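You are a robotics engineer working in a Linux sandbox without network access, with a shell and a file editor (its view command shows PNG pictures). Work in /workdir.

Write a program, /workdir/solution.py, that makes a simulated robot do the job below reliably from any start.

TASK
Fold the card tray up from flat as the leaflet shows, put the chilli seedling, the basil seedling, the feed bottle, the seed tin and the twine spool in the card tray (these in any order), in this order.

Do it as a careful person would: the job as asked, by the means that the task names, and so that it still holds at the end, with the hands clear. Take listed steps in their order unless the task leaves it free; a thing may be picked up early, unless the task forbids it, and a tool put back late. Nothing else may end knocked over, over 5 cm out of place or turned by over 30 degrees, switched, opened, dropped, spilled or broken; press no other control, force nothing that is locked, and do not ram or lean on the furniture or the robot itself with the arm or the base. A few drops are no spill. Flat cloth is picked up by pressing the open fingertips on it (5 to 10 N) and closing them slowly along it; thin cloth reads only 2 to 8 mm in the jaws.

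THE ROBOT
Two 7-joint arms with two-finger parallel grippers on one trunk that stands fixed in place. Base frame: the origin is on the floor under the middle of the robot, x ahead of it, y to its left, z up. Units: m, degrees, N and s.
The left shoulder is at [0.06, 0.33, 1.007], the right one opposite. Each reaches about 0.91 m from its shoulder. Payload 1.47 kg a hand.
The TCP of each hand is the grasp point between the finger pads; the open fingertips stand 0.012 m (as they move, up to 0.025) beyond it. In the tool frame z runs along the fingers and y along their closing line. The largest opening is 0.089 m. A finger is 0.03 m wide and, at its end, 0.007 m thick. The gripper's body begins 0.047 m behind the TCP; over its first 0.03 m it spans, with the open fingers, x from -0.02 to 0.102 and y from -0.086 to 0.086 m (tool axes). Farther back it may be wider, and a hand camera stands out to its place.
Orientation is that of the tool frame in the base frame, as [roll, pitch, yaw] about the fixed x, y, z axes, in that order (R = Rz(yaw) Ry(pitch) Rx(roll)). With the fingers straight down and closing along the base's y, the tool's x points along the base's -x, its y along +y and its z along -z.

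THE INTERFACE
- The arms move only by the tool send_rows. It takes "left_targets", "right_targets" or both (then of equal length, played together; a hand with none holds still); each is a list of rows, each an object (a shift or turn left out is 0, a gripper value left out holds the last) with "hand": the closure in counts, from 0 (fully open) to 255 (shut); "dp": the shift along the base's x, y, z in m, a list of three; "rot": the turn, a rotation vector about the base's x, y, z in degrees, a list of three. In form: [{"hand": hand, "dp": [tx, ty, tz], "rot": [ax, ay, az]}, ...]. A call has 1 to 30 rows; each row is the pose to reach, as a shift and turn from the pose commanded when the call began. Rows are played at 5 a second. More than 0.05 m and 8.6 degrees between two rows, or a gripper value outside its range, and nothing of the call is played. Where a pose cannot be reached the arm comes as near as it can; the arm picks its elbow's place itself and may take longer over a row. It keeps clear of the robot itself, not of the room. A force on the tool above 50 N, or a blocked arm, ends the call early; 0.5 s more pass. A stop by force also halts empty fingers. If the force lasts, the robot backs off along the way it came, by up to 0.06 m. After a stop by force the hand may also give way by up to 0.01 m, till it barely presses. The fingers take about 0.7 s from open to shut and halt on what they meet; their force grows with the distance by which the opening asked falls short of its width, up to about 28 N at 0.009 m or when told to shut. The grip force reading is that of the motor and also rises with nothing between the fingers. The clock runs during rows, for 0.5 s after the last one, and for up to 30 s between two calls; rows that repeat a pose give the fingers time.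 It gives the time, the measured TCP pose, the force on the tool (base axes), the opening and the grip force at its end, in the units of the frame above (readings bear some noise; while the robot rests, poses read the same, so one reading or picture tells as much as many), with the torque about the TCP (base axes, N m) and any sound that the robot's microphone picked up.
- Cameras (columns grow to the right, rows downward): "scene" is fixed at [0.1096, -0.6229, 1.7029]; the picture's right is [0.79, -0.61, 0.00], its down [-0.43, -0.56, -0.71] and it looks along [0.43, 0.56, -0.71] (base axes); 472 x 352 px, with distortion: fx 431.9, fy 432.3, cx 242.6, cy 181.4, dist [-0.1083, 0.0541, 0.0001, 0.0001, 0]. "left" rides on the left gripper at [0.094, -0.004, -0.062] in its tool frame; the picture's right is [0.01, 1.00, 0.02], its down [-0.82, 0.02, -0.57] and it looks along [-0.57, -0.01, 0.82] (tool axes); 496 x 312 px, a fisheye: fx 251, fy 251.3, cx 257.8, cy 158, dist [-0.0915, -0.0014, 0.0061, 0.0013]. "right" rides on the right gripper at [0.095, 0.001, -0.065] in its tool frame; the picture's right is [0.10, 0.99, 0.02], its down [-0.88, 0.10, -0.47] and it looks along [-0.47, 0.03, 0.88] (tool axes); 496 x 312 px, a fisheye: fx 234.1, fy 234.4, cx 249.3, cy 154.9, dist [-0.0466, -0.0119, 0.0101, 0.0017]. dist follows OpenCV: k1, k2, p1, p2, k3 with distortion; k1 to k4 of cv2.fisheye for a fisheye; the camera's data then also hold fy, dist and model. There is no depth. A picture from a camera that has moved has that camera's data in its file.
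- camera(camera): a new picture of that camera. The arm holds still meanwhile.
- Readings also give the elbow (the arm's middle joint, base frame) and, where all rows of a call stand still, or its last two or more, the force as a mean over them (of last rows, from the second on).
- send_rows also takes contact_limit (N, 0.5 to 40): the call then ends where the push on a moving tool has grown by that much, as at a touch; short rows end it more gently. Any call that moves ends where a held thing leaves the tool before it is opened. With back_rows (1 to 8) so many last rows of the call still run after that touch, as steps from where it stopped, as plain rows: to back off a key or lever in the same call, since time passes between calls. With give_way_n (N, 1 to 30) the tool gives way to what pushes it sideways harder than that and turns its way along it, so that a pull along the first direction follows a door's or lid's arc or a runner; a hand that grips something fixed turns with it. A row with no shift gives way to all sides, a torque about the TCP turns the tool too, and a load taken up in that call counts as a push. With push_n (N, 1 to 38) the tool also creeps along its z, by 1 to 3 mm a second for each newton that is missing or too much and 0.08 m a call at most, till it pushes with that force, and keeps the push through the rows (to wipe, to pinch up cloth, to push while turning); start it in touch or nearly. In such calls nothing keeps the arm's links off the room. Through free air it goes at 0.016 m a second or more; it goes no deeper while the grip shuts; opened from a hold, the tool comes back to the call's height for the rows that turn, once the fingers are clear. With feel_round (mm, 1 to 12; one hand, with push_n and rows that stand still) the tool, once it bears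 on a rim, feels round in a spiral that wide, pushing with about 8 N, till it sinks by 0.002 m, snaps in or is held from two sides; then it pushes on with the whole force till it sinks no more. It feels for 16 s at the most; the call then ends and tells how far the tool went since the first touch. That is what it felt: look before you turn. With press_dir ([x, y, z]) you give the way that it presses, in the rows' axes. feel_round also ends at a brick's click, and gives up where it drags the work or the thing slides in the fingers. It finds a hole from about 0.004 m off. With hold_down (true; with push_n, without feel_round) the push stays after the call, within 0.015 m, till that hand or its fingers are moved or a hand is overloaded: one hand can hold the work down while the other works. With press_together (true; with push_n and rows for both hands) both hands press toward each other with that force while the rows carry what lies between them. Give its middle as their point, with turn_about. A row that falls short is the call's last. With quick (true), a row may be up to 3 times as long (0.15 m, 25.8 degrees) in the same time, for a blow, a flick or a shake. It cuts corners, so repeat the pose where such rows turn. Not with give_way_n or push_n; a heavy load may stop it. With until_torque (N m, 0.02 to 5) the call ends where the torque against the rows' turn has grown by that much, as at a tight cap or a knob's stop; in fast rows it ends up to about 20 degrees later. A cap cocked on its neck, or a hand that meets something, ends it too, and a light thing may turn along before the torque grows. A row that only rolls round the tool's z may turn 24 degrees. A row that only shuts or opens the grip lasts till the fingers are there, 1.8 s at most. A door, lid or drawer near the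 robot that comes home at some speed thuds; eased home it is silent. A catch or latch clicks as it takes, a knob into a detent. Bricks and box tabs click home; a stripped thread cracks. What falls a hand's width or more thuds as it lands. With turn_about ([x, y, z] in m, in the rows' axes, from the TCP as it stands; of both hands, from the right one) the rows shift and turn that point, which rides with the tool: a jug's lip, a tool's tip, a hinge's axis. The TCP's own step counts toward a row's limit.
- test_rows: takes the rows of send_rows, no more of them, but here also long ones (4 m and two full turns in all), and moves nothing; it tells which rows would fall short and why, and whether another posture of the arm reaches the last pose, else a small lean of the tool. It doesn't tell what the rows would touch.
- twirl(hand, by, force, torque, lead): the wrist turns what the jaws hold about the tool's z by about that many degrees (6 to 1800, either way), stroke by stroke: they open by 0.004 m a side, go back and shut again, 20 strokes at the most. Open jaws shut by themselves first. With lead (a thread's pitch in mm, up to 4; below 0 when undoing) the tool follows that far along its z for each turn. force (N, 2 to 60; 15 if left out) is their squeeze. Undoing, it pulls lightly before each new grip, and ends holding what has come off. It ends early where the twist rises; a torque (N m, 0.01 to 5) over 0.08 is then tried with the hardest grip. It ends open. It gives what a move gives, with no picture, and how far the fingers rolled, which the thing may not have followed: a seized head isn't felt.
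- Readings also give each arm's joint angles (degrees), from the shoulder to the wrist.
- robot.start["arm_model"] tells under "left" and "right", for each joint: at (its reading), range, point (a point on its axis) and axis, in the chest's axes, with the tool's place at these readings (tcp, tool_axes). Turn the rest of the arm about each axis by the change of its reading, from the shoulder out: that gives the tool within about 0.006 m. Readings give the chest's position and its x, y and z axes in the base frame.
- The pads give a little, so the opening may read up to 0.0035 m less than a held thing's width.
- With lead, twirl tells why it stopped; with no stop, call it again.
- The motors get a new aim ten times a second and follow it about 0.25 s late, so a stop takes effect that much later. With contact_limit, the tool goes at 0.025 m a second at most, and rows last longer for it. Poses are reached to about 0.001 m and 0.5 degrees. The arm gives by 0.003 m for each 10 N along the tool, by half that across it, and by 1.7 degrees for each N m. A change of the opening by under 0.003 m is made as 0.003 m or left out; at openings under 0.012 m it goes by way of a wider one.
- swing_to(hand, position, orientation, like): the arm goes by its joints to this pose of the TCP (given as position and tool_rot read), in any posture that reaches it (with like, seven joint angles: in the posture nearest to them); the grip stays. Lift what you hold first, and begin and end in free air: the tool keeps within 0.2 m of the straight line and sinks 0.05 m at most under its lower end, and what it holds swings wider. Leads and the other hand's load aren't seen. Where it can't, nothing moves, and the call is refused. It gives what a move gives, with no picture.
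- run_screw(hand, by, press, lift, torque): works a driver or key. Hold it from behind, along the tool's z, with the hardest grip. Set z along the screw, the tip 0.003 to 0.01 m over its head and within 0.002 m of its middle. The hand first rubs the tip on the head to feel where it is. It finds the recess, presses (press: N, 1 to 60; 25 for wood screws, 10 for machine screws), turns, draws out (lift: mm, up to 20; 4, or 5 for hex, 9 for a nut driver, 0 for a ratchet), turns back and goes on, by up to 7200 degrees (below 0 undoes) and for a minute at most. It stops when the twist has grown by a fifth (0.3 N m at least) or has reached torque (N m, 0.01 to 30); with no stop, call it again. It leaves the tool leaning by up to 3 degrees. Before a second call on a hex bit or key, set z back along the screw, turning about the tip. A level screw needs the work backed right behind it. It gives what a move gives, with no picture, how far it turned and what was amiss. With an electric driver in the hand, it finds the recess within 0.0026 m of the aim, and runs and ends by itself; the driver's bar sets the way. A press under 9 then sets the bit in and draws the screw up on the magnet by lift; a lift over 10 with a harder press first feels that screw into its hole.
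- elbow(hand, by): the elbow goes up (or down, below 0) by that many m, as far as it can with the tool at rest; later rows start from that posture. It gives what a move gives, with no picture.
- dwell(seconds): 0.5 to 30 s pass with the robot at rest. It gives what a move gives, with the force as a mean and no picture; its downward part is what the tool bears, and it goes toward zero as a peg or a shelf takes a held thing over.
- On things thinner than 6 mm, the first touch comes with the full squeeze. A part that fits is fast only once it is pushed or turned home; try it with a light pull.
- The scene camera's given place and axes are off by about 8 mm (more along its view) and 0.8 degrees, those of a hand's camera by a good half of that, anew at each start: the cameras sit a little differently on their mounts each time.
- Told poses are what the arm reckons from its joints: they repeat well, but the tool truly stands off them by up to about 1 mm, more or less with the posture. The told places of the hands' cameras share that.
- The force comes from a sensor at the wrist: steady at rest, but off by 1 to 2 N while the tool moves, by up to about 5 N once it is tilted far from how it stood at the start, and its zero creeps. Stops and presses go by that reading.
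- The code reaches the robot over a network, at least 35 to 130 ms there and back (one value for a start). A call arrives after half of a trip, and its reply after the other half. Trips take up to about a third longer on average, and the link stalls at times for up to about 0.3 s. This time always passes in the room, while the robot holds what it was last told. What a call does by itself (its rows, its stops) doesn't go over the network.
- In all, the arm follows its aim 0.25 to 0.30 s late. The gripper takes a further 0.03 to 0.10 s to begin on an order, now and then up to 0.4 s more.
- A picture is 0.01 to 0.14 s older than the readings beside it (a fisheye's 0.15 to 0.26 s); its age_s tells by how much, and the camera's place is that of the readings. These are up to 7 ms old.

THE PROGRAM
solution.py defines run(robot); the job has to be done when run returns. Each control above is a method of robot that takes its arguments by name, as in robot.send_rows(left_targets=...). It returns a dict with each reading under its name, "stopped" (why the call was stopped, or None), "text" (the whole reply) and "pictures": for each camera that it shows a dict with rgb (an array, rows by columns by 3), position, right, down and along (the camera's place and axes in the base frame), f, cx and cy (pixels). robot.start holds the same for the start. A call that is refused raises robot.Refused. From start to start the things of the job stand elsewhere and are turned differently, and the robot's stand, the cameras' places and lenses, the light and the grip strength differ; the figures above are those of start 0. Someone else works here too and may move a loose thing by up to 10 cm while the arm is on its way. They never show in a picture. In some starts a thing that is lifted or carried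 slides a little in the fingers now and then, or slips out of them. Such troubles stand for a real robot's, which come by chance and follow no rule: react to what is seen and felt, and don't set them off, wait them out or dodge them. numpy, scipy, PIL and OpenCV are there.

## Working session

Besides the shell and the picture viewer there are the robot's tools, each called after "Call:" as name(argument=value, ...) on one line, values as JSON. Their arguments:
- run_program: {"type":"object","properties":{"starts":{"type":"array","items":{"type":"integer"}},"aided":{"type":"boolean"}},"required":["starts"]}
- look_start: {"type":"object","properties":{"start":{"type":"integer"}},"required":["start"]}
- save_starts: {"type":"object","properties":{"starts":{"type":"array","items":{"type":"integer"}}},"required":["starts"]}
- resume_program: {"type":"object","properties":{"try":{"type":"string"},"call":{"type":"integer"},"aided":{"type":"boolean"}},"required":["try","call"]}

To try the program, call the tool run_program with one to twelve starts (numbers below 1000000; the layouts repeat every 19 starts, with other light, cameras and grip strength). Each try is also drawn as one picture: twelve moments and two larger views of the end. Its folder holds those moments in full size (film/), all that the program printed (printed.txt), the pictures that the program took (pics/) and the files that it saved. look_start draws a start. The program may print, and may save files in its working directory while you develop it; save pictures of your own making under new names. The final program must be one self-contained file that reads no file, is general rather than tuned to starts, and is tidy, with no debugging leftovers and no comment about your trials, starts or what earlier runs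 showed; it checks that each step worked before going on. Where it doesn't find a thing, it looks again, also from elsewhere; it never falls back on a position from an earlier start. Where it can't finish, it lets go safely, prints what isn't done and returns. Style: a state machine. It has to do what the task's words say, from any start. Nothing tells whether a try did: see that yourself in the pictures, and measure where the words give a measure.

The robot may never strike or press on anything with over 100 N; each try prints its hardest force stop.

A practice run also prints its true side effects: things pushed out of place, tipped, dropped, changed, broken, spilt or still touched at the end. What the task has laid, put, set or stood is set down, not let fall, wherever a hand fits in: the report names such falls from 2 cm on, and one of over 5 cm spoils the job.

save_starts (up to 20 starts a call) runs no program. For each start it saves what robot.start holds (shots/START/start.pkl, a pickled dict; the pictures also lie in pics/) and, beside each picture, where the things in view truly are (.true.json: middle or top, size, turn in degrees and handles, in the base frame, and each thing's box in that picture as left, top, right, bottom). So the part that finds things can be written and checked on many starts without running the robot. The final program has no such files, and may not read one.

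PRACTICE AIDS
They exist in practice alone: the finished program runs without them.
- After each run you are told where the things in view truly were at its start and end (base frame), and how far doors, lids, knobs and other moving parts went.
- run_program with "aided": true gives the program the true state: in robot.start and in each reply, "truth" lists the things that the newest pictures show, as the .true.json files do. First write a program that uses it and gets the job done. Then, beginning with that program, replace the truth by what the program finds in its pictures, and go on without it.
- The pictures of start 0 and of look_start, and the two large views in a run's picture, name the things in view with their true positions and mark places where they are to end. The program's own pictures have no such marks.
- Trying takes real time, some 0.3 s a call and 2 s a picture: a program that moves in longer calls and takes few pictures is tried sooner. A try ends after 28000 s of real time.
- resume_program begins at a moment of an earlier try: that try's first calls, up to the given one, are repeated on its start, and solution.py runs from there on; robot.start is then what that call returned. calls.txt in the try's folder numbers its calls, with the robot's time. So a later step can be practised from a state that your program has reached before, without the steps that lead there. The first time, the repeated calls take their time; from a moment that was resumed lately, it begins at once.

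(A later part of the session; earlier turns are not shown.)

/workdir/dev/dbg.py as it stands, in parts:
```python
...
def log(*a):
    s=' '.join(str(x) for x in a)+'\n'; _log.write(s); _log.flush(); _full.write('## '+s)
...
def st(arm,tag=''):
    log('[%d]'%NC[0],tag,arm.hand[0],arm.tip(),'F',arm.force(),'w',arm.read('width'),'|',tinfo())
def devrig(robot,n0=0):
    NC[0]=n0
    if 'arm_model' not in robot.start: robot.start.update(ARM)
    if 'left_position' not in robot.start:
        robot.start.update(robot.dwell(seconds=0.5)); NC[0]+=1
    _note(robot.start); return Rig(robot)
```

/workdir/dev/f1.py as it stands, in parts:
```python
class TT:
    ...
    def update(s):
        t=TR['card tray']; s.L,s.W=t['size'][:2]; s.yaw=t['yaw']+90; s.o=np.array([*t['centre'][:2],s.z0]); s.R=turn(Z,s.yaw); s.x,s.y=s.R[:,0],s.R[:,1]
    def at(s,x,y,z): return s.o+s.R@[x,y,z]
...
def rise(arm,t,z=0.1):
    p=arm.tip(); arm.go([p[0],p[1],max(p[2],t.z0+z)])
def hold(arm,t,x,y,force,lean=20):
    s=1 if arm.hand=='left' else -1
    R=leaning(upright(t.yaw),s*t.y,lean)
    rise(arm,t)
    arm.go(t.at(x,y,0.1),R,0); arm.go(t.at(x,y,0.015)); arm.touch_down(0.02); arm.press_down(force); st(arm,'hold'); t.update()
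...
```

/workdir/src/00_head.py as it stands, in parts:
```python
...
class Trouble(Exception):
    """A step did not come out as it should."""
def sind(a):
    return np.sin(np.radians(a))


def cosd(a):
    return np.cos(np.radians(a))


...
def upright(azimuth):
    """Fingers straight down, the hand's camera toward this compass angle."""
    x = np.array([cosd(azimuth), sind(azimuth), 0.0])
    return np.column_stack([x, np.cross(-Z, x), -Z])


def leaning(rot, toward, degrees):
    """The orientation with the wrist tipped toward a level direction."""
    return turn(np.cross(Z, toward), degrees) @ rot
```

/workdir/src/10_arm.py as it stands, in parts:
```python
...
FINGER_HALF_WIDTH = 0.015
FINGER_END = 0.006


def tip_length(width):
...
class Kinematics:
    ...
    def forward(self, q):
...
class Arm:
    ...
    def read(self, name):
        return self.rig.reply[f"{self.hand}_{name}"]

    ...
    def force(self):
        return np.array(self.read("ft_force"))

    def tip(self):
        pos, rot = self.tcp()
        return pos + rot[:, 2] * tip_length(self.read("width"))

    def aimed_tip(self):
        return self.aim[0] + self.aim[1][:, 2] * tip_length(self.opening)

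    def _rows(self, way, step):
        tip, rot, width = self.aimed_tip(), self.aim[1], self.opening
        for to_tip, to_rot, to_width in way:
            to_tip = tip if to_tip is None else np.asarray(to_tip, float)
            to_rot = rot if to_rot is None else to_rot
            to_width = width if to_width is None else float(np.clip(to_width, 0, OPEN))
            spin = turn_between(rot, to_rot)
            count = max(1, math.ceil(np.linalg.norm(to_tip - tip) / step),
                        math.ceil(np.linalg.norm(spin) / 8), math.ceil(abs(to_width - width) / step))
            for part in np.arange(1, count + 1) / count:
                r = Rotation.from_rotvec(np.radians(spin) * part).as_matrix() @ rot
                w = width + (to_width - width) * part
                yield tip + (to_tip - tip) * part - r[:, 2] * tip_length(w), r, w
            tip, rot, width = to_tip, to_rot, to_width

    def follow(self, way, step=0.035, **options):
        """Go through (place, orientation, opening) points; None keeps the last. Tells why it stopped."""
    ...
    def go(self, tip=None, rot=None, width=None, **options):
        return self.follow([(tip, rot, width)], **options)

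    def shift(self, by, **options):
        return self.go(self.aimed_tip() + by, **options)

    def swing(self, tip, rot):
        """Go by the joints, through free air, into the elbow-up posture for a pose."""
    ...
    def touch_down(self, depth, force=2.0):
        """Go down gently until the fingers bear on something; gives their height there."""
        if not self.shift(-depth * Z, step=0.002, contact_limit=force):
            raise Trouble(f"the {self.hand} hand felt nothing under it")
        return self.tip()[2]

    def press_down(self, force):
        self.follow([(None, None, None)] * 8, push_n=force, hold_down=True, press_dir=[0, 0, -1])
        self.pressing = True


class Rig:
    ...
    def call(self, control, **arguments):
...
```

```bash
cd /workdir; cat $(dev/L)/log.txt
```

```text
[8] hold r [0.5443 0.1595 0.7358] F [-9.9 -9.6 33. ] w 0.0 |  [0.51, 0.209, 0.735] -89.0 t0
[14]   load l [0.3813 0.1569 0.7335] F [-11.7   0.7   6.9] w 0.0 |  [0.515, 0.21, 0.735] -89.0 t0
[15]   load l [0.3849 0.1572 0.7336] F [-14.2  -0.3   3.8] w 0.0 |  [0.518, 0.211, 0.735] -89.0 t0
[16]   load l [0.3886 0.1572 0.7335] F [-14.8   0.1   4.7] w 0.0 |  [0.521, 0.211, 0.735] -89.0 t0
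[17]   load l [0.389  0.1573 0.7335] F [-17.   -0.3   3.5] w 0.0 |  [0.521, 0.211, 0.735] -89.0 t0
[18]   lift 10 l [0.3908 0.1579 0.7407] F [-13.6  -1.   -0.5] w 0.0 | fw=7 [0.523, 0.211, 0.735] -89.0 t0
[19]   lift 20 l [0.3928 0.1581 0.7484] F [-14.    0.6  -1.6] w 0.0 | fw=16 [0.523, 0.211, 0.735] -89.0 t0
[20]   lift 40 l [0.4031 0.1581 0.7678] F [-13.8   1.6   4.5] w 0.0 | fw=39 [0.523, 0.211, 0.735] -89.0 t0
[21]   lift 80 l [0.44   0.1575 0.7904] F [-0.3  0.2  0.2] w 0.0 | fw=29 [0.523, 0.211, 0.735] -89.0 t0
[22] released l [0.4297 0.1577 0.8207] F [ 0.3  0.1 -0.1] w 0.0 | fw=29 [0.523, 0.211, 0.735] -89.0 t0
[25] over 120 l [0.4627 0.2788 0.7722] F [-3.8 -1.4  2.9] w 0.0 | fw=106 [0.533, 0.21, 0.735] -94.0 t0
[26]   free l [0.41   0.2788 0.7734] F [-0.2  0.  -0.2] w 0.0 | fw=52 [0.533, 0.21, 0.735] -94.0 t0
[29] over 130 l [0.4701 0.2793 0.7696] F [-3.1 -1.   3. ] w 0.0 | fw=115 [0.533, 0.21, 0.735] -94.0 t0
[30]   free l [0.4098 0.2791 0.7728] F [-0.1  0.1 -0.2] w 0.0 | fw=59 [0.533, 0.21, 0.735] -94.0 t0
[33] over 140 l [0.4754 0.2804 0.7645] F [-2.5  0.   3.3] w 0.0 | fw=124 [0.533, 0.21, 0.735] -94.0 t0
[34]   free l [0.4101 0.2791 0.773 ] F [0.1 0.  0. ] w 0.0 | fw=64 [0.533, 0.21, 0.735] -94.0 t0
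[37] over 150 l [0.4808 0.28   0.76  ] F [-1.8 -1.   4.6] w 0.0 | fw=133 [0.532, 0.21, 0.735] -94.0 t0
[38]   free l [0.4098 0.2791 0.7728] F [-0.1  0.1 -0.1] w 0.0 | fw=70 [0.532, 0.21, 0.735] -94.0 t0
[41] over 160 l [0.4838 0.28   0.7564] F [-4.6 -0.9 12.1] w 0.0 | fw=140 lfe=-9 rfe=-9 [0.532, 0.211, 0.735] -94.0 t0
[42]   free l [0.41   0.2785 0.7732] F [0.5 0.2 0. ] w 0.0 | fw=76 [0.532, 0.211, 0.735] -94.0 t0
[45] over 170 l [0.4859 0.2794 0.7532] F [-8.6  0.5 21.6] w 0.0 | fw=145 lfe=-21 rfe=-21 [0.532, 0.211, 0.735] -94.0 t0
[46]   free l [0.4098 0.2791 0.773 ] F [0.1 0.2 0.1] w 0.0 | fw=80 lfe=-9 rfe=-9 [0.532, 0.211, 0.735] -94.0 t0
[49] over 170 l [0.486  0.2795 0.7523] F [-8.5  0.5 19.8] w 0.0 | fw=146 lfe=-26 rfe=-26 [0.532, 0.211, 0.735] -94.0 t0
[50]   held l [0.4874 0.2797 0.7496] F [-3.4 -0.4 12.6] w 0.0 | fw=152 lfe=-51 rfe=-51 [0.532, 0.211, 0.735] -94.0 t0
[51]   free l [0.4101 0.2788 0.7738] F [0.  0.1 0.1] w 0.0 | fw=91 lfe=-26 rfe=-26 [0.532, 0.211, 0.735] -94.0 t0
[52] later l [0.41   0.2788 0.7729] F [0.2 0.4 0.2] w 0.0 | fw=91 lfe=-26 rfe=-26 [0.532, 0.211, 0.735] -94.0 t0
```

```bash
cd /workdir; cat >> dev/f1.py <<'E'
def lift_edge(arm,t,hinge,out,R,length,top,N,half=FINGER_END,squeeze=0.008):
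    e=hinge+out*(length+half+0.004)
    rise(arm,t); arm.follow([(e+0.1*Z,R,0),(e+0.01*Z,None,None)]); arm.touch_down(0.02)
    arm.shift(-out*0.009-0.0003*Z,step=0.003)
    for i in range(6):
        f=arm.force(); need=N-f@out
        if need<1.5: break
        d=min(need*0.0013,0.01)
        arm.shift(-out*d+Z*(f[2]-2)*0.0003,step=0.003); st(arm,'  load')
    p0=arm.aimed_tip(); r=length-squeeze
    cuts=[a for a in (0,20,40,70,90,110,130) if a<top]+[top]
    for a0,a1 in zip(cuts,cuts[1:]):
        arm.follow([(p0-out*r*(1-cosd(a))+Z*r*sind(a),None,None) for a in np.arange(a0+5,a1+.1,5)]); st(arm,f'  lift {a1}')
    arm.shift(0.04*Z+0.0*out,step=0.008); st(arm,'released'); t.update()
def overfold2(arm,t,s,y,top,wait=0,r=0.042):
    def P(a): return t.at(s*(t.W/2+r*cosd(a)+0.0015*sind(a)+FINGER_END),y,0.0015+r*sind(a)-0.0015*cosd(a))
    rise(arm,t,0.08); e=t.W/2+t.h+0.015
    arm.follow([(t.at(s*e,y,0.08),None,None),(t.at(s*e,y,0.01),None,None)])
    arm.follow([(t.at(s*(t.W/2+0.011+t.h*cosd(a)),y,t.h*sind(a)-0.016),None,None) for a in range(30,90,10)]+[(P(a),None,None) for a in range(90,top+1,5)],step=0.01); st(arm,f'over {top}')
    if wait: arm.follow([(None,None,None)]*(wait*5)); st(arm,'  held')
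    arm.follow([(P(a),None,None) for a in range(top,89,-10)]+[(t.at(s*(t.W/2+0.04),y,0.04),None,None)],step=0.01); st(arm,'  free'); t.update()
def ear(arm,t,s,e,top,r=0.04,z=0.02,wait=0):
    R=upright(t.yaw+90*e)
    def P(a):
        d=np.array([-s*sind(a),e*cosd(a),0]); n=np.array([s*cosd(a),e*sind(a),0])
        return t.at(*(np.array([s*t.W/2,e*(t.L/2-0.003),z])+r*d+n*(0.0015+0.010*abs(n[0])+0.015*abs(n[1]))))
    rise(arm,t,0.08); p=t.at(s*(t.W/2+0.055),e*(t.L/2+r),z)
    arm.follow([(p+0.06*Z,R,0),(p,None,None)])
    arm.follow([(P(a),None,None) for a in range(0,91,10)],step=0.012); st(arm,'ear 90')
    arm.follow([(P(a),None,None) for a in range(100,top+1,10)],step=0.012); st(arm,f'ear {top}')
    if wait: arm.rig.call('dwell',seconds=wait); st(arm,'  held')
    arm.follow([(P(a),None,None) for a in range(top,99,-15)]+[(P(100)+0.06*Z,None,None)],step=0.015); st(arm,'  free')
E
cat > dev/e5.py <<'E'
def run(robot):
    g=devrig(robot,53); t=TT(0.056,0.7336); l,r=g.left,g.right; r.pressing=True
    rise(l,t); l.go(t.at(0.1,0.1,0.12))
    hold(r,t,-0.03,-0.05,32)
    lift_edge(l,t,t.at(t.W/2,-0.04,0),t.x,upright(t.yaw+90),t.h,90,17)
    for top,w in ((150,0),(150,0),(150,6),(150,18)):
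        overfold2(l,t,1,0.07,top,w)
    for top in (130,150,170): ear(l,t,1,1,top)
    ear(l,t,-1,1,170)
    l.go(t.at(0,0.15,0.15))
    g.call('camera',camera='left')
E
dev/mk dev/f1.py dev/e5.py
```

```text
(no output)
```

Call:
resume_program(try="011_start8", call=53, aided=true)

```text
start 8: the program ran to its end; ended at 289 s after 62 calls; force stops 0; side effects: order tray is still touched; picture: runs/012_start8/film.png
truly, at the start (base frame, m): card tray middle [0.506, 0.206, 0.735], turned -90.0 degrees; chilli seedling middle [0.479, -0.139, 0.779], turned 141.0 degrees; card tray inside top [0.51, 0.206, 0.737], turned -90.0 degrees; basil seedling middle [0.512, -0.209, 0.779], turned 135.0 degrees; feed bottle middle [0.617, -0.101, 0.781], turned -22.0 degrees; seed tin middle [0.547, -0.115, 0.762], turned 144.0 degrees; twine spool middle [0.586, -0.198, 0.765], turned -144.0 degrees; card tray front wall middle [0.405, 0.205, 0.735], turned to 0.0 degrees (shut 90.0, open 0.0); parts board middle [0.548, -0.161, 0.738], turned -81.0 degrees; card tray left front ear middle [0.405, 0.34, 0.735], turned to 0.0 degrees (shut 90.0, open 0.0); card tray right front ear middle [0.407, 0.071, 0.735], turned to 0.0 degrees (shut 90.0, open 0.0); card tray right inner wall middle [0.507, 0.011, 0.735], turned to 0.0 degrees (shut 90.0, open 0.0); card tray left outer wall middle [0.505, 0.34, 0.735], turned to 0.0 degrees (shut 90.0, open 0.0); card tray right outer wall middle [0.507, 0.073, 0.735], turned to 0.0 degrees (shut 90.0, open 0.0); card tray right wall top middle [0.507, 0.041, 0.735], turned to 0.0 degrees (shut 90.0, open 0.0); card tray left wall top middle [0.505, 0.371, 0.735], turned to 0.0 degrees (shut 90.0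, open 0.0)
truly, at the end (base frame, m): card tray middle [0.524, 0.216, 0.735], turned -94.0 degrees; chilli seedling middle [0.479, -0.139, 0.779], turned 141.0 degrees; card tray inside top [0.529, 0.216, 0.737], turned -94.0 degrees; basil seedling middle [0.512, -0.209, 0.779], turned 135.0 degrees; feed bottle middle [0.617, -0.101, 0.781], turned -22.0 degrees; seed tin middle [0.547, -0.115, 0.762], turned 144.0 degrees; twine spool middle [0.586, -0.198, 0.765], turned -144.0 degrees; card tray front wall middle [0.448, 0.222, 0.763], turned to 81.8 degrees (shut 90.0, open 0.0); card tray right outer wall middle [0.514, 0.083, 0.735], turned to 0.1 degrees (shut 90.0, open 0.0); card tray right front ear middle [0.424, 0.092, 0.76], turned to -25.7 degrees (shut 90.0, open 0.0); card tray right wall top middle [0.512, 0.052, 0.735], turned to -0.0 degrees (shut 90.0, open 0.0); card tray back wall middle [0.625, 0.209, 0.735], turned to 0.0 degrees (shut 90.0, open 0.0); card tray right inner wall middle [0.51, 0.021, 0.735], turned to -0.0 degrees (shut 90.0, open 0.0); card tray right back ear middle [0.613, 0.075, 0.735], turned to 0.2 degrees (shut 90.0, open 0.0); card tray left front ear middle [0.488, 0.323, 0.766], turned to 86.5 degrees (shut 90.0, open 0.0); card tray left wall top middle [0.537, 0.38, 0.735], turned to 0.0 degrees (shut 90.0, open 0.0)
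truly, parts that move: card tray front wall turns from 90 (shut) to 0 (open) degrees: 0 at the start, 0 to 152.5 on the way, 81.8 at the end; card tray left front ear turns from 90 (shut) to 0 (open) degrees: 0 at the start, -50.7 to 167.6 on the way, 86.5 at the end; card tray right front ear turns from 90 (shut) to 0 (open) degrees: 0 at the start, -50.7 to 0.1 on the way, -25.7 at the end; card tray right inner wall turns from 90 (shut) to 0 (open) degrees: 0 at the start, 0 to 0 on the way, -0 at the end; card tray left outer wall turns from 90 (shut) to 0 (open) degrees: 0 at the start, 0 to 0.2 on the way, -0 at the end; card tray right outer wall turns from 90 (shut) to 0 (open) degrees: 0 at the start, 0 to 0.1 on the way, 0.1 at the end; card tray right wall top turns from 90 (shut) to 0 (open) degrees: 0 at the start, 0 to 0 on the way, -0 at the end; card tray left wall top turns from 90 (shut) to 0 (open) degrees: 0 at the start, 0 to 0 on the way, 0 at the end
```

```bash
cd /workdir; cat $(dev/L)/log.txt
```

```text
[60] hold r [0.5021 0.1667 0.7359] F [-8.9 -9.2 32.2] w 0.0 | fw=90 lfe=-26 rfe=-26 [0.526, 0.212, 0.735] -95.0 t0
[65]   load l [0.6449 0.1623 0.7363] F [2.7 0.5 5. ] w 0.0 | fw=90 lfe=-26 rfe=-26 [0.523, 0.213, 0.735] -94.0 t0
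[66]   load l [0.6343 0.1622 0.7364] F [2.7 0.  4.3] w 0.0 | fw=90 lfe=-26 rfe=-26 [0.523, 0.213, 0.735] -94.0 t0
[67]   load l [0.6238 0.1634 0.7369] F [ 6.2 -0.7  2.8] w 0.0 | fw=90 lfe=-26 rfe=-26 [0.523, 0.213, 0.735] -94.0 t0
[68]   load l [0.6179 0.1644 0.7401] F [16.9 -3.5  3. ] w 0.0 | fw=90 lfe=-26 rfe=-26 [0.523, 0.213, 0.735] -94.0 t0
[69]   lift 20 l [0.6089 0.1646 0.75  ] F [ 0.5  0.2 -0.3] w 0.0 | fw=90 lfe=-26 rfe=-26 [0.523, 0.215, 0.735] -94.0 t0
[70]   lift 40 l [0.6006 0.1653 0.7646] F [0.3 0.1 0.2] w 0.0 | fw=90 lfe=-26 rfe=-26 [0.523, 0.215, 0.735] -94.0 t0
[71]   lift 70 l [0.58   0.1673 0.7791] F [2.  1.8 1. ] w 0.0 | fw=90 lfe=-26 rfe=-26 [0.523, 0.215, 0.735] -94.0 t0
[72]   lift 90 l [0.5727 0.1702 0.7841] F [20.9  0.4 -3.8] w 0.0 | fw=90 lfe=-26 rfe=-26 [0.523, 0.215, 0.735] -94.0 t0
[73] released l [0.5634 0.1686 0.822 ] F [ 0.4  0.2 -0.1] w 0.0 | fw=90 lfe=-26 rfe=-26 [0.522, 0.215, 0.735] -94.0 t0
[76] over 150 l [0.5693 0.2826 0.757 ] F [ 0.   0.4 -0.1] w 0.0 | fw=90 lfe=-26 rfe=-26 [0.523, 0.215, 0.735] -94.0 t0
[77]   free l [0.6393 0.2775 0.7736] F [ 0.   0.1 -0.1] w 0.0 | fw=90 lfe=-26 rfe=-26 [0.523, 0.215, 0.735] -94.0 t0
[80] over 150 l [0.5703 0.2822 0.7574] F [-0.2 -0.1  0.1] w 0.0 | fw=90 lfe=-26 rfe=-26 [0.523, 0.215, 0.735] -94.0 t0
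[81]   free l [0.6399 0.2774 0.7731] F [0.3 0.1 0.1] w 0.0 | fw=90 lfe=-26 rfe=-26 [0.523, 0.215, 0.735] -94.0 t0
[84] over 150 l [0.5702 0.282  0.7571] F [ 0.1 -0.1  0.2] w 0.0 | fw=90 lfe=-26 rfe=-26 [0.523, 0.216, 0.735] -94.0 t0
[85]   held l [0.5704 0.282  0.7574] F [0.1 0.3 0. ] w 0.0 | fw=90 lfe=-26 rfe=-26 [0.523, 0.216, 0.735] -94.0 t0
[86]   free l [0.6399 0.2774 0.7736] F [0.1 0.1 0.1] w 0.0 | fw=90 lfe=-26 rfe=-26 [0.523, 0.216, 0.735] -94.0 t0
[89] over 150 l [0.57  0.283 0.757] F [ 0.1 -0.1  0.2] w 0.0 | fw=90 lfe=-26 rfe=-26 [0.523, 0.216, 0.735] -94.0 t0
[92]   held l [0.5703 0.2829 0.7572] F [ 0.3 -0.2  0.3] w 0.0 | fw=90 lfe=-26 rfe=-26 [0.524, 0.216, 0.735] -94.0 t0
[93]   free l [0.6403 0.2786 0.7736] F [0.3 0.2 0.2] w 0.0 | fw=90 lfe=-26 rfe=-26 [0.524, 0.216, 0.735] -94.0 t0
[96] ear 90 l [0.5642 0.3328 0.7534] F [ 0.3 -0.1  0.2] w 0.0 | fw=90 lfe=-26 rfe=-26 [0.524, 0.216, 0.735] -94.0 t0
[97] ear 130 l [0.5589 0.3054 0.7539] F [0.2 0.5 0.2] w 0.0 | fw=90 lfe=-26 rfe=-26 [0.524, 0.216, 0.735] -94.0 t0
[98]   free l [0.5616 0.3273 0.8134] F [ 0.1  0.1 -0.1] w 0.0 | fw=90 lfe=-26 rfe=-26 [0.524, 0.216, 0.735] -94.0 t0
[101] ear 90 l [0.5646 0.3329 0.7534] F [ 0.1 -0.1 -0.1] w 0.0 | fw=90 lfe=-26 rfe=-26 [0.524, 0.216, 0.735] -94.0 t0
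[102] ear 150 l [0.5658 0.2903 0.7531] F [0.1 0.1 0.2] w 0.0 | fw=90 lfe=-26 rfe=-26 [0.524, 0.216, 0.735] -94.0 t0
[103]   free l [0.5614 0.3273 0.8132] F [ 0.1  0.1 -0.2] w 0.0 | fw=90 lfe=-26 rfe=-26 [0.524, 0.216, 0.735] -94.0 t0
[106] ear 90 l [0.5643 0.3329 0.7534] F [0.3 0.  0.3] w 0.0 | fw=90 lfe=-26 rfe=-26 [0.524, 0.216, 0.735] -94.0 t0
[107] ear 170 l [0.5803 0.2776 0.7536] F [0.1 0.3 0. ] w 0.0 | fw=90 lfe=-26 rfe=-26 [0.524, 0.216, 0.735] -94.0 t0
[108]   free l [0.5616 0.3274 0.8137] F [0.3 0.1 0.2] w 0.0 | fw=90 lfe=-26 rfe=-26 [0.524, 0.216, 0.735] -94.0 t0
[111] ear 90 l [0.4998 0.3376 0.7536] F [-0.3  1.   0. ] w 0.0 | fw=92 lfe=89 rfe=-26 [0.524, 0.216, 0.735] -94.0 t0
[112] ear 170 l [0.4767 0.2853 0.7533] F [0.7 0.5 0.1] w 0.0 | fw=82 lfe=168 rfe=-26 [0.524, 0.216, 0.735] -94.0 t0
[113]   free l [0.5014 0.3314 0.8129] F [-0.1  0.2 -0.1] w 0.0 | fw=82 lfe=87 rfe=-26 [0.524, 0.216, 0.735] -94.0 t0
```

```bash
cd /workdir; python3 - <<'E'
s=open('dev/f1.py').read()
i=s.index('def hold(')
s=s[:i]+'''
def hold(arm,t,x,y,force,lean=14):
    s=1 if arm.hand=='left' else -1
    R=leaning(upright(t.yaw+90*s),s*t.y,lean)
    rise(arm,t)
    arm.follow([(t.at(x,y,0.1),R,0),(t.at(x,y,0.013),None,None)]); arm.touch_down(0.02); arm.press_down(force); st(arm,'hold'); t.update()
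def away(arm,t):
    s=1 if arm.hand=='left' else -1
    p=arm.tip(); arm.follow([([p[0],p[1],t.z0+0.13],None,None),(t.at(0,s*0.17,0.14),upright(t.yaw+90*s),None)]); t.update()
def lift_edge(arm,t,hinge,out,R,length,top,N,half=FINGER_END,squeeze=0.008):
    e=hinge+out*(length+half+0.008)
    rise(arm,t); arm.follow([(e+0.1*Z,R,0),(e+0.006*Z,None,None)]); z=arm.touch_down(0.02)
    if z>t.z0+0.0015: raise Trouble('on card')
    arm.shift(-out*0.014-0.0002*Z,step=0.003)
    for i in range(4):
        f=arm.force(); need=N-f@out
        if need<2: break
        d=min(need*0.0013,0.008)
        arm.shift(-out*d+Z*(f[2]-2)*0.0003,step=0.003); st(arm,'  load')
    else: 
        if N-arm.force()@out>5: raise Trouble('no load')
    p0=arm.aimed_tip(); r=length-squeeze
    cuts=[a for a in (0,20,50,80) if a<top]+[top]
    for a0,a1 in zip(cuts,cuts[1:]):
        arm.follow([(p0-out*r*(1-cosd(a))+Z*r*sind(a),None,None) for a in np.arange(a0+5,a1+.1,5)]); st(arm,f'  lift {a1}')
    arm.shift(0.04*Z+0.01*out,step=0.008); st(arm,'released'); t.update()
def overfold(arm,t,s,y,top,wait=0,r=0.042):
    def P(a): return t.at(s*(t.W/2+r*cosd(a)+0.0015*sind(a)+FINGER_END),y,0.0015+r*sind(a)-0.0015*cosd(a))
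    rise(arm,t,0.08); e=t.W/2+t.h+0.015
    arm.follow([(t.at(s*e,y,0.08),None,None),(t.at(s*e,y,0.01),None,None)])
    arm.follow([(t.at(s*(t.W/2+0.011+t.h*cosd(a)),y,t.h*sind(a)-0.018),None,None) for a in range(30,90,10)]+[(P(a),None,None) for a in range(90,top+1,5)],step=0.012); st(arm,f'over {top}')
    if wait: arm.rig.call('dwell',seconds=wait); st(arm,'  held')
    arm.follow([(P(a),None,None) for a in range(top,89,-10)]+[(t.at(s*(t.W/2+0.04),y,0.04),None,None)],step=0.01); st(arm,'  free'); t.update()
def ear(arm,t,s,e,r=0.038,z=0.022,wait=0,w=0.05):
    R=upright(t.yaw+90*e); hy=t.L/2-0.003
    def P(a):
        d=np.array([-s*sind(a),e*cosd(a),0]); n=np.array([s*cosd(a),e*sind(a),0])
        return t.at(*(np.array([s*(t.W/2+0.005+w/2),e*hy,z])+r*d+n*(0.0015+0.005*abs(n[0])+0.015*abs(n[1]))))
    def Q(pad,w): return (t.at(s*(t.W/2+pad-w/2),e*(hy-0.036),z),None,w)
    rise(arm,t,0.08); p=t.at(s*(t.W/2+0.045+w/2),e*(t.L/2+r),z)
    arm.follow([(p+0.06*Z,R,w),(p,None,None)])
    arm.follow([(P(a),None,None) for a in range(0,141,10)],step=0.015); st(arm,'ear 140')
    arm.follow([Q(0.008,0.032),Q(0.002,0.02),Q(0.001,0.008)]+[(None,None,None)]*2,step=0.006); st(arm,'  pinch')
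    arm.follow([Q(0.008,0.032)]+[(P(a),None,w) for a in range(140,99,-20)]+[(P(100)+0.06*Z,None,None)],step=0.012); st(arm,'  free'); t.update()
def raise_end(arm,t,e):
    R=upright(t.yaw); out=e*t.y; m=t.L/2+t.h+0.002
    lift_edge(arm,t,t.at(0,e*m,0),out,R,t.h+0.002,100,11,squeeze=0.006)
    l=t.h+0.002; w=0.045
    arm.follow([(t.at(0,e*(m+l+0.008-w/2),0.08),None,0.07),(t.at(0,e*(m+l+0.008-0.035),0.012),None,None)])
    arm.follow([(t.at(0,e*(m+0.0015+l*cosd(a)-w/2),l*sind(a)-0.024),None,w) for a,w in ((40,0.05),(55,0.04),(70,0.03),(80,0.022),(90,0.014))]+[(t.at(0,e*m,l-0.024),None,0),(None,None,None)],step=0.008); st(arm,'pinched')
    for a0,a1 in ((0,30),(30,60),(60,90)):
        arm.follow([(t.at(0,e*(t.L/2+(t.h+0.002)*cosd(a)),l-0.024+(t.h+0.002)*sind(a)),None,None) for a in range(a0+6,a1+1,6)]); st(arm,f'  raise {a1}')
    arm.rig.call('camera',camera=arm.hand)
    arm.go(t.at(0,e*(t.L/2+0.03),0.10),None,0.05,step=0.008); arm.shift(0.04*Z); st(arm,'  free'); t.update()
def roll(arm,t,e):
    R0=upright(t.yaw); out=e*t.y; h=t.h
    def O(u,z,lean,w):
        "outer pad's end at u (inward), z"
        return (t.at(0,e*(t.L/2-u-w/2*cosd(lean)),z+w/2*sind(lean)),leaning(R0,out,lean),w)
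    def I(u,z,lean,w): return O(u-w*cosd(lean),z-w*sind(lean),lean,w)
    rise(arm,t,0.13); w=0.055
    arm.follow([I(-0.10,0.13,0,0),I(-0.10,0.055,0,0)]); st(arm,'behind')
    arm.follow([I(-0.05,0.075,10,0),I(-0.01,h+0.035,20,0)],step=0.01); st(arm,' up')
    arm.follow([I(0.0,h+0.035,25,w),I(0.015,h+0.03,25,w)],step=0.008); st(arm,' over')
    arm.follow([I(0.028,h+0.012,25,w)],step=0.006); st(arm,' down')
    arm.follow([O(-0.002,h-0.014,25,w)],step=0.006); st(arm,' A'); arm.rig.call('camera',camera=arm.hand)
    arm.follow([O(-0.002,h-0.022,10,0.045)],step=0.005); st(arm,' B')
    arm.follow([O(-0.002,h-0.032,0,0.032)],step=0.005); st(arm,' C')
    arm.follow([O(-0.002,h-0.04,0,0.018)],step=0.005); st(arm,' D')
    arm.follow([O(-0.0015,h-0.04,0,0.009)],step=0.005); st(arm,' E')
    arm.go(width=0.003); st(arm,' F'); arm.rig.call('camera',camera=arm.hand)
    arm.go(width=0.03); st(arm,' open'); rise(arm,t,0.13); st(arm,' free'); t.update()
'''
open('dev/f1.py','w').write(s)
E
cat > dev/e6.py <<'E'
def run(robot):
  try:
    g=devrig(robot); t=TT(0.056,0.7336); l,r=g.left,g.right
    l.swing(t.at(-0.1,0.1,0.2),upright(90)); r.swing(t.at(0,-0.2,0.2),upright(-90))
    g.call('camera',camera='left')
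    for s in (-1,1):
        hold(r,t,-s*0.025,-0.04,32)
        lift_edge(l,t,t.at(s*t.W/2,-0.01,0),s*t.x,upright(t.yaw+90),t.h,80,17)
        overfold(l,t,s,0.06,150,6)
        away(l,t)
    hold(r,t,0,-0.04,15)
    for s in (-1,1): ear(l,t,s,1)
    away(l,t); away(r,t); g.call('camera',camera='left'); hold(l,t,0,0.03,22,10)
    for s in (-1,1): ear(r,t,s,-1)
    raise_end(r,t,-1)
    roll(r,t,-1)
    away(r,t); away(l,t); g.call('camera',camera='left')
  except Exception: log(traceback.format_exc())
E
dev/mk dev/f1.py dev/e6.py
```

```text
(no output)
```

Call:
run_program(starts=[8], aided=true)

```text
start 8: the program ran to its end; ended at 77 s after 37 calls; force stops 0; side effects: order tray is still touched; order tray back is still touched; picture: runs/013_start8/film.png
truly, at the start (base frame, m): card tray middle [0.506, 0.206, 0.735], turned -90.0 degrees; chilli seedling middle [0.479, -0.139, 0.779], turned 141.0 degrees; card tray inside top [0.51, 0.206, 0.737], turned -90.0 degrees; basil seedling middle [0.512, -0.209, 0.779], turned 135.0 degrees; feed bottle middle [0.617, -0.101, 0.781], turned -22.0 degrees; seed tin middle [0.547, -0.115, 0.762], turned 144.0 degrees; twine spool middle [0.586, -0.198, 0.765], turned -144.0 degrees; card tray front wall middle [0.405, 0.205, 0.735], turned to 0.0 degrees (shut 90.0, open 0.0); parts board middle [0.548, -0.161, 0.738], turned -81.0 degrees; card tray left front ear middle [0.405, 0.34, 0.735], turned to 0.0 degrees (shut 90.0, open 0.0); card tray right front ear middle [0.407, 0.071, 0.735], turned to 0.0 degrees (shut 90.0, open 0.0); card tray right inner wall middle [0.507, 0.011, 0.735], turned to 0.0 degrees (shut 90.0, open 0.0); card tray left outer wall middle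 [0.505, 0.34, 0.735], turned to 0.0 degrees (shut 90.0, open 0.0); card tray right outer wall middle [0.507, 0.073, 0.735], turned to 0.0 degrees (shut 90.0, open 0.0); card tray right wall top middle [0.507, 0.041, 0.735], turned to 0.0 degrees (shut 90.0, open 0.0); card tray left wall top middle [0.505, 0.371, 0.735], turned to 0.0 degrees (shut 90.0, open 0.0)
truly, at the end (base frame, m): card tray middle [0.514, 0.212, 0.735], turned -91.0 degrees; chilli seedling middle [0.479, -0.139, 0.779], turned 141.0 degrees; card tray inside top [0.519, 0.212, 0.737], turned -91.0 degrees; basil seedling middle [0.512, -0.209, 0.779], turned 135.0 degrees; feed bottle middle [0.617, -0.101, 0.781], turned -22.0 degrees; seed tin middle [0.547, -0.115, 0.762], turned 144.0 degrees; twine spool middle [0.586, -0.198, 0.765], turned -144.0 degrees; card tray back wall middle [0.615, 0.21, 0.735], turned to -0.0 degrees (shut 90.0, open 0.0); card tray front wall middle [0.438, 0.213, 0.763], turned to 83.9 degrees (shut 90.0, open 0.0); card tray right outer wall middle [0.512, 0.079, 0.735], turned to 0.1 degrees (shut 90.0, open 0.0); card tray right front ear middle [0.432, 0.079, 0.761], turned to -8.0 degrees (shut 90.0, open 0.0); card tray right back ear middle [0.611, 0.076, 0.735], turned to 0.1 degrees (shut 90.0, open 0.0); card tray right wall top middle [0.511, 0.047, 0.735], turned to -0.0 degrees (shut 90.0, open 0.0); card tray left back ear middle [0.616, 0.345, 0.735], turned to 0.1 degrees (shut 90.0, open 0.0); card tray right inner wall middle [0.511, 0.017, 0.736], turned to -0.0 degrees (shut 90.0, open 0.0); card tray left outer wall middle [0.516, 0.346, 0.735], turned to 0.1 degrees (shut 90.0, open 0.0)
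truly, parts that move: card tray front wall turns from 90 (shut) to 0 (open) degrees: 0 at the start, 0 to 143.7 on the way, 83.9 at the end; card tray left front ear turns from 90 (shut) to 0 (open) degrees: 0 at the start, -20.8 to 0 on the way, -8 at the end; card tray right front ear turns from 90 (shut) to 0 (open) degrees: 0 at the start, -20.8 to 0.1 on the way, -8 at the end; card tray right inner wall turns from 90 (shut) to 0 (open) degrees: 0 at the start, 0 to 0 on the way, -0 at the end; card tray left outer wall turns from 90 (shut) to 0 (open) degrees: 0 at the start, 0 to 0.1 on the way, 0.1 at the end; card tray right outer wall turns from 90 (shut) to 0 (open) degrees: 0 at the start, 0 to 0.1 on the way, 0.1 at the end; card tray right wall top turns from 90 (shut) to 0 (open) degrees: 0 at the start, 0 to 0 on the way, -0 at the end; card tray left wall top turns from 90 (shut) to 0 (open) degrees: 0 at the start, 0 to 0 on the way, 0 at the end
```

```bash
cd /workdir; cat $(dev/L)/log.txt
```

```text
[7] hold r [0.5348 0.169  0.7385] F [-9.1 -8.3 32.1] w 0.0 |  [0.509, 0.209, 0.735] -90.0 t0
[12]   load l [0.3815 0.2003 0.7334] F [-12.1   2.    4.7] w 0.0 |  [0.515, 0.211, 0.735] -90.0 t0
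[13]   load l [0.3853 0.2007 0.7336] F [-14.9   2.6   5.4] w 0.0 |  [0.519, 0.211, 0.735] -90.0 t0
[14]   load l [0.3888 0.2011 0.7333] F [-13.2   3.1   2.6] w 0.0 |  [0.523, 0.21, 0.735] -91.0 t0
[15]   load l [0.3916 0.2016 0.7337] F [-16.2   2.9   4.4] w 0.0 |  [0.525, 0.21, 0.735] -91.0 t0
[16]   lift 20 l [0.394  0.2018 0.7469] F [-15.1   3.1  -1.2] w 0.0 | fw=14 [0.525, 0.21, 0.735] -91.0 t0
[17]   lift 50 l [0.4114 0.2013 0.7741] F [-17.    5.7  12.3] w 0.0 | fw=48 [0.526, 0.21, 0.735] -91.0 t0
[18]   lift 80 l [0.4425 0.2008 0.7886] F [-5.   4.2 11.7] w 0.0 | fw=85 [0.526, 0.21, 0.735] -91.0 t0
[19] released l [0.4323 0.1985 0.8244] F [ 0.  -0.1 -0.2] w 0.0 | fw=41 [0.526, 0.21, 0.735] -91.0 t0
[22] over 150 l [0.4813 0.2713 0.7599] F [-8.9  1.   8.6] w 0.0 | fw=142 lfe=-14 rfe=-14 [0.526, 0.21, 0.735] -91.0 t0
[23]   held l [0.4823 0.2714 0.7593] F [-7.2  1.   6.7] w 0.0 | fw=144 lfe=-21 rfe=-21 [0.526, 0.21, 0.735] -91.0 t0
[24]   free l [0.4147 0.2723 0.7728] F [ 0.   0.1 -0.1] w 0.0 | fw=84 lfe=-8 rfe=-8 [0.526, 0.21, 0.735] -91.0 t0
[29] hold r [0.5039 0.1741 0.7387] F [ -8.5 -10.5  32.4] w 0.0 | fw=84 lfe=-8 rfe=-8 [0.517, 0.21, 0.735] -92.0 t0
[34]   load l [0.639  0.197  0.7364] F [2.8 1.6 4.6] w 0.0 | fw=84 lfe=-8 rfe=-8 [0.514, 0.212, 0.735] -91.0 t0
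[35]   load l [0.6314 0.196  0.7366] F [2.6 0.3 4.4] w 0.0 | fw=84 lfe=-8 rfe=-8 [0.514, 0.212, 0.735] -91.0 t0
[36]   load l [0.6218 0.1962 0.7364] F [ 2.3 -0.2  3.8] w 0.0 | fw=84 lfe=-8 rfe=-8 [0.514, 0.212, 0.735] -91.0 t0
[37]   load l [0.6141 0.1964 0.7364] F [2.3 0.  3.9] w 0.0 | fw=84 lfe=-8 rfe=-8 [0.514, 0.212, 0.735] -91.0 t0
Traceback (most recent call last):
  File "solution.py", line 331, in run
    lift_edge(l,t,t.at(s*t.W/2,-0.01,0),s*t.x,upright(t.yaw+90),t.h,80,17)
    ~~~~~~~~~^^^^^^^^^^^^^^^^^^^^^^^^^^^^^^^^^^^^^^^^^^^^^^^^^^^^^^^^^^^^^
  File "solution.py", line 272, in lift_edge
    if N-arm.force()@out>5: raise Trouble('no load')
                            ^^^^^^^^^^^^^^^^^^^^^^^^
<run_path>.Trouble: no load
```

```bash
cd /workdir; grep -E '^(9|10|11|31|32|33|34) ' $(dev/L)/full.txt | cut -c1-210
```

```text
9 send_rows left t=23.1 p[0.3669 0.1983 0.7395] F[0.3, -0.4, 0.0] w0.0 g21.8 q[  9   1  14 157  -1  22 113] |  [0.509, 0.209, 0.735] -90.0 t0 []
10 send_rows left t=24.8 p[0.3668 0.1986 0.7337] F[0.2, 0.0, -0.3] w0.0 g21.7 q[  9   2  14 157  -2  21 114] |  [0.51, 0.209, 0.735] -90.0 t0 ["stopped in row 5 (left hand): the force on the tool changed by as 
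11 send_rows left t=26.4 p[0.3767 0.1995 0.7333] F[-9.0, 0.1, 7.8] w0.0 g22.0 q[  8   4  14 155  -2  22 113] |  [0.511, 0.21, 0.735] -90.0 t0 []
31 send_rows left t=68.2 p[0.6596 0.1955 0.7402] F[0.3, -0.1, 0.2] w0.0 g21.9 q[ 10  42   3  91  -3  47 102] | fw=84 lfe=-8 rfe=-8 [0.517, 0.211, 0.735] -92.0 t0 []
32 send_rows left t=69.9 p[0.6593 0.1956 0.7334] F[0.7, 0.6, 1.3] w0.0 g21.5 q[ 10  43   3  91  -3  46 102] | fw=84 lfe=-8 rfe=-8 [0.517, 0.211, 0.735] -92.0 t0 ["stopped in row 5 (left hand): the force on the 
33 send_rows left t=71.5 p[0.6506 0.1957 0.7363] F[10.5, -1.2, -0.5] w0.0 g21.8 q[ 11  41   3  95  -3  44 103] | bw=3 fw=84 lfe=-8 rfe=-8 [0.517, 0.211, 0.735] -92.0 t0 []
34 send_rows left t=72.8 p[0.639  0.197  0.7364] F[2.8, 1.6, 4.6] w0.0 g21.6 q[ 11  39   3  98  -2  43 103] | fw=84 lfe=-8 rfe=-8 [0.514, 0.212, 0.735] -91.0 t0 []
```

```bash
cd /workdir; python3 - <<'E'
s=open('src/10_arm.py').read()
s=s.replace('''FINGER_END = 0.006
''','''FINGER_END = 0.006
JOINT_STIFFNESS = np.array([1500, 1500, 1000, 1000, 1000, 800, 800])  # N m per radian
''')
s=s.replace('''    def _rows(self''','''    def give(self, force):
        """How far the fingertips yield to a force: aiming that far beyond a contact exerts it."""
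        _, _, points, axes = self.model.forward(np.radians(self.read("joint angles")))
        levers = np.cross(axes, self.tip() - points)
        return levers.T @ (levers @ force / JOINT_STIFFNESS)

    def _rows(self''')
s=s.replace('''    def press_down(self, force):
        self.follow([(None, None, None)] * 8, push_n''','''    def press_down(self, force):
        self.shift(self.give(-force * Z), step=0.004)
        st(self,'  pre')
        self.follow([(None, None, None)] * 5, push_n''')
open('src/10_arm.py','w').write(s)
s=open('dev/f1.py').read()
i=s.index('def lift_edge('); j=s.index('def overfold(')
s=s[:i]+'''def lift_edge(arm,t,hinge,out,R,length,top,N,half=FINGER_END,squeeze=0.008):
    e=hinge+out*(length+half+0.007)
    rise(arm,t); arm.follow([(e+0.1*Z,R,0),(e+0.006*Z,None,None)]); z=arm.touch_down(0.02)
    if z>t.z0+0.0015: raise Trouble('on card')
    p=arm.aimed_tip()
    arm.follow([(p+arm.give(-3*Z-1.5*out),None,None),(p-0.007*out+arm.give(-3*Z-2*out),None,None),(p-0.008*out+arm.give(-4*Z-0.8*N*out),None,None)],step=0.003); st(arm,'  load')
    for i in range(4):
        f=arm.force(); need=N-f@out
        if need<2: break
        arm.shift(arm.give(-out*need+Z*(f[2]-3))-out*need*0.0004,step=0.003); st(arm,'  load')
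    else: 
        if N-arm.force()@out>5: raise Trouble('no load')
    p0=arm.aimed_tip()+arm.give(arm.force()); T=0.28*N
    def P(a):
        rad=out*cosd(a)+Z*sind(a); tan=Z*cosd(a)-out*sind(a)
        return p0+length*(rad-out)+arm.give(-N*rad*(1-a/300)+T*tan)
    cuts=[a for a in (0,20,50,80) if a<top]+[top]
    for a0,a1 in zip(cuts,cuts[1:]):
        arm.follow([(P(a),None,None) for a in np.arange(a0+5,a1+.1,5)]); st(arm,f'  lift {a1}')
    arm.shift(0.04*Z+0.01*out,step=0.008); st(arm,'released'); t.update()
'''+s[j:]
open('dev/f1.py','w').write(s)
E
sed -i 's/hold(r,t,-s\*0.025,-0.04,32)/hold(r,t,-s*0.025,-0.04,35)/' dev/e6.py; dev/mk dev/f1.py dev/e6.py
```

```text
(no output)
```

Call:
run_program(starts=[8], aided=true)

```text
start 8: the program ran to its end; ended at 32 s after 16 calls; force stops 0; side effects: order tray is still touched; picture: runs/014_start8/film.png
truly, at the start (base frame, m): card tray middle [0.506, 0.206, 0.735], turned -90.0 degrees; chilli seedling middle [0.479, -0.139, 0.779], turned 141.0 degrees; card tray inside top [0.51, 0.206, 0.737], turned -90.0 degrees; basil seedling middle [0.512, -0.209, 0.779], turned 135.0 degrees; feed bottle middle [0.617, -0.101, 0.781], turned -22.0 degrees; seed tin middle [0.547, -0.115, 0.762], turned 144.0 degrees; twine spool middle [0.586, -0.198, 0.765], turned -144.0 degrees; card tray front wall middle [0.405, 0.205, 0.735], turned to 0.0 degrees (shut 90.0, open 0.0); parts board middle [0.548, -0.161, 0.738], turned -81.0 degrees; card tray left front ear middle [0.405, 0.34, 0.735], turned to 0.0 degrees (shut 90.0, open 0.0); card tray right front ear middle [0.407, 0.071, 0.735], turned to 0.0 degrees (shut 90.0, open 0.0); card tray right inner wall middle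 [0.507, 0.011, 0.735], turned to 0.0 degrees (shut 90.0, open 0.0); card tray left outer wall middle [0.505, 0.34, 0.735], turned to 0.0 degrees (shut 90.0, open 0.0); card tray right outer wall middle [0.507, 0.073, 0.735], turned to 0.0 degrees (shut 90.0, open 0.0); card tray right wall top middle [0.507, 0.041, 0.735], turned to 0.0 degrees (shut 90.0, open 0.0); card tray left wall top middle [0.505, 0.371, 0.735], turned to 0.0 degrees (shut 90.0, open 0.0)
truly, at the end (base frame, m): card tray middle [0.513, 0.204, 0.735], turned -90.0 degrees; chilli seedling middle [0.479, -0.139, 0.779], turned 141.0 degrees; card tray inside top [0.517, 0.204, 0.737], turned -90.0 degrees; basil seedling middle [0.512, -0.209, 0.779], turned 135.0 degrees; feed bottle middle [0.617, -0.101, 0.781], turned -22.0 degrees; seed tin middle [0.547, -0.115, 0.762], turned 144.0 degrees; twine spool middle [0.586, -0.198, 0.765], turned -144.0 degrees; card tray front wall middle [0.412, 0.205, 0.735], turned to -0.0 degrees (shut 90.0, open 0.0); card tray right outer wall middle [0.512, 0.071, 0.735], turned to 0.1 degrees (shut 90.0, open 0.0); card tray back wall middle [0.614, 0.204, 0.735], turned to 0.0 degrees (shut 90.0, open 0.0); card tray right back ear middle [0.611, 0.069, 0.735], turned to 0.0 degrees (shut 90.0, open 0.0); card tray right wall top middle [0.512, 0.04, 0.735], turned to -0.0 degrees (shut 90.0, open 0.0); card tray right front ear middle [0.412, 0.071, 0.735], turned to 0.1 degrees (shut 90.0, open 0.0); card tray left front ear middle [0.414, 0.34, 0.735], turned to 0.1 degrees (shut 90.0, open 0.0); card tray right inner wall middle [0.511, 0.009, 0.735], turned to -0.0 degrees (shut 90.0, open 0.0); card tray left outer wall middle [0.514, 0.338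, 0.735], turned to 0.1 degrees (shut 90.0, open 0.0)
truly, parts that move: card tray front wall turns from 90 (shut) to 0 (open) degrees: 0 at the start, 0 to 0.7 on the way, -0 at the end; card tray left front ear turns from 90 (shut) to 0 (open) degrees: 0 at the start, 0 to 0.1 on the way, 0.1 at the end; card tray right front ear turns from 90 (shut) to 0 (open) degrees: 0 at the start, 0 to 0.1 on the way, 0.1 at the end; card tray right inner wall turns from 90 (shut) to 0 (open) degrees: 0 at the start, 0 to 0 on the way, -0 at the end; card tray left outer wall turns from 90 (shut) to 0 (open) degrees: 0 at the start, 0 to 0.1 on the way, 0.1 at the end; card tray right outer wall turns from 90 (shut) to 0 (open) degrees: 0 at the start, 0 to 0.1 on the way, 0.1 at the end; card tray right wall top turns from 90 (shut) to 0 (open) degrees: 0 at the start, 0 to 0 on the way, -0 at the end; card tray left wall top turns from 90 (shut) to 0 (open) degrees: 0 at the start, 0 to 0 on the way, 0 at the end
```

```bash
cd /workdir; cat $(dev/L)/log.txt
```

```text
[7]   pre r [0.5294 0.1645 0.7392] F [ 3.2  3.5 17.8] w 0.0 |  [0.505, 0.205, 0.735] -90.0 t0
[8] hold r [0.5294 0.1645 0.739 ] F [-5.  -5.2 35.6] w 0.0 |  [0.505, 0.205, 0.735] -90.0 t0
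[12]   load l [0.3711 0.195  0.7333] F [-7.6  0.3  0.7] w 0.0 |  [0.505, 0.205, 0.735] -90.0 t0
[13]   load l [0.375  0.1956 0.7338] F [-12.2   2.9  -0.3] w 0.0 |  [0.508, 0.205, 0.735] -90.0 t0
[14]   load l [0.378  0.1952 0.7344] F [-12.3   3.1  -0.1] w 0.0 |  [0.512, 0.204, 0.735] -90.0 t0
[15]   load l [0.3792 0.1955 0.7338] F [-14.2   3.5   0.8] w 0.0 |  [0.513, 0.204, 0.735] -90.0 t0
[16]   load l [0.3923 0.1927 0.7391] F [ 0.   0.  -0.1] w 0.0 |  [0.513, 0.204, 0.735] -90.0 t0
Traceback (most recent call last):
  File "solution.py", line 343, in run
    lift_edge(l,t,t.at(s*t.W/2,-0.01,0),s*t.x,upright(t.yaw+90),t.h,80,17)
    ~~~~~~~~~^^^^^^^^^^^^^^^^^^^^^^^^^^^^^^^^^^^^^^^^^^^^^^^^^^^^^^^^^^^^^
  File "solution.py", line 281, in lift_edge
    if N-arm.force()@out>5: raise Trouble('no load')
                            ^^^^^^^^^^^^^^^^^^^^^^^^
<run_path>.Trouble: no load
```

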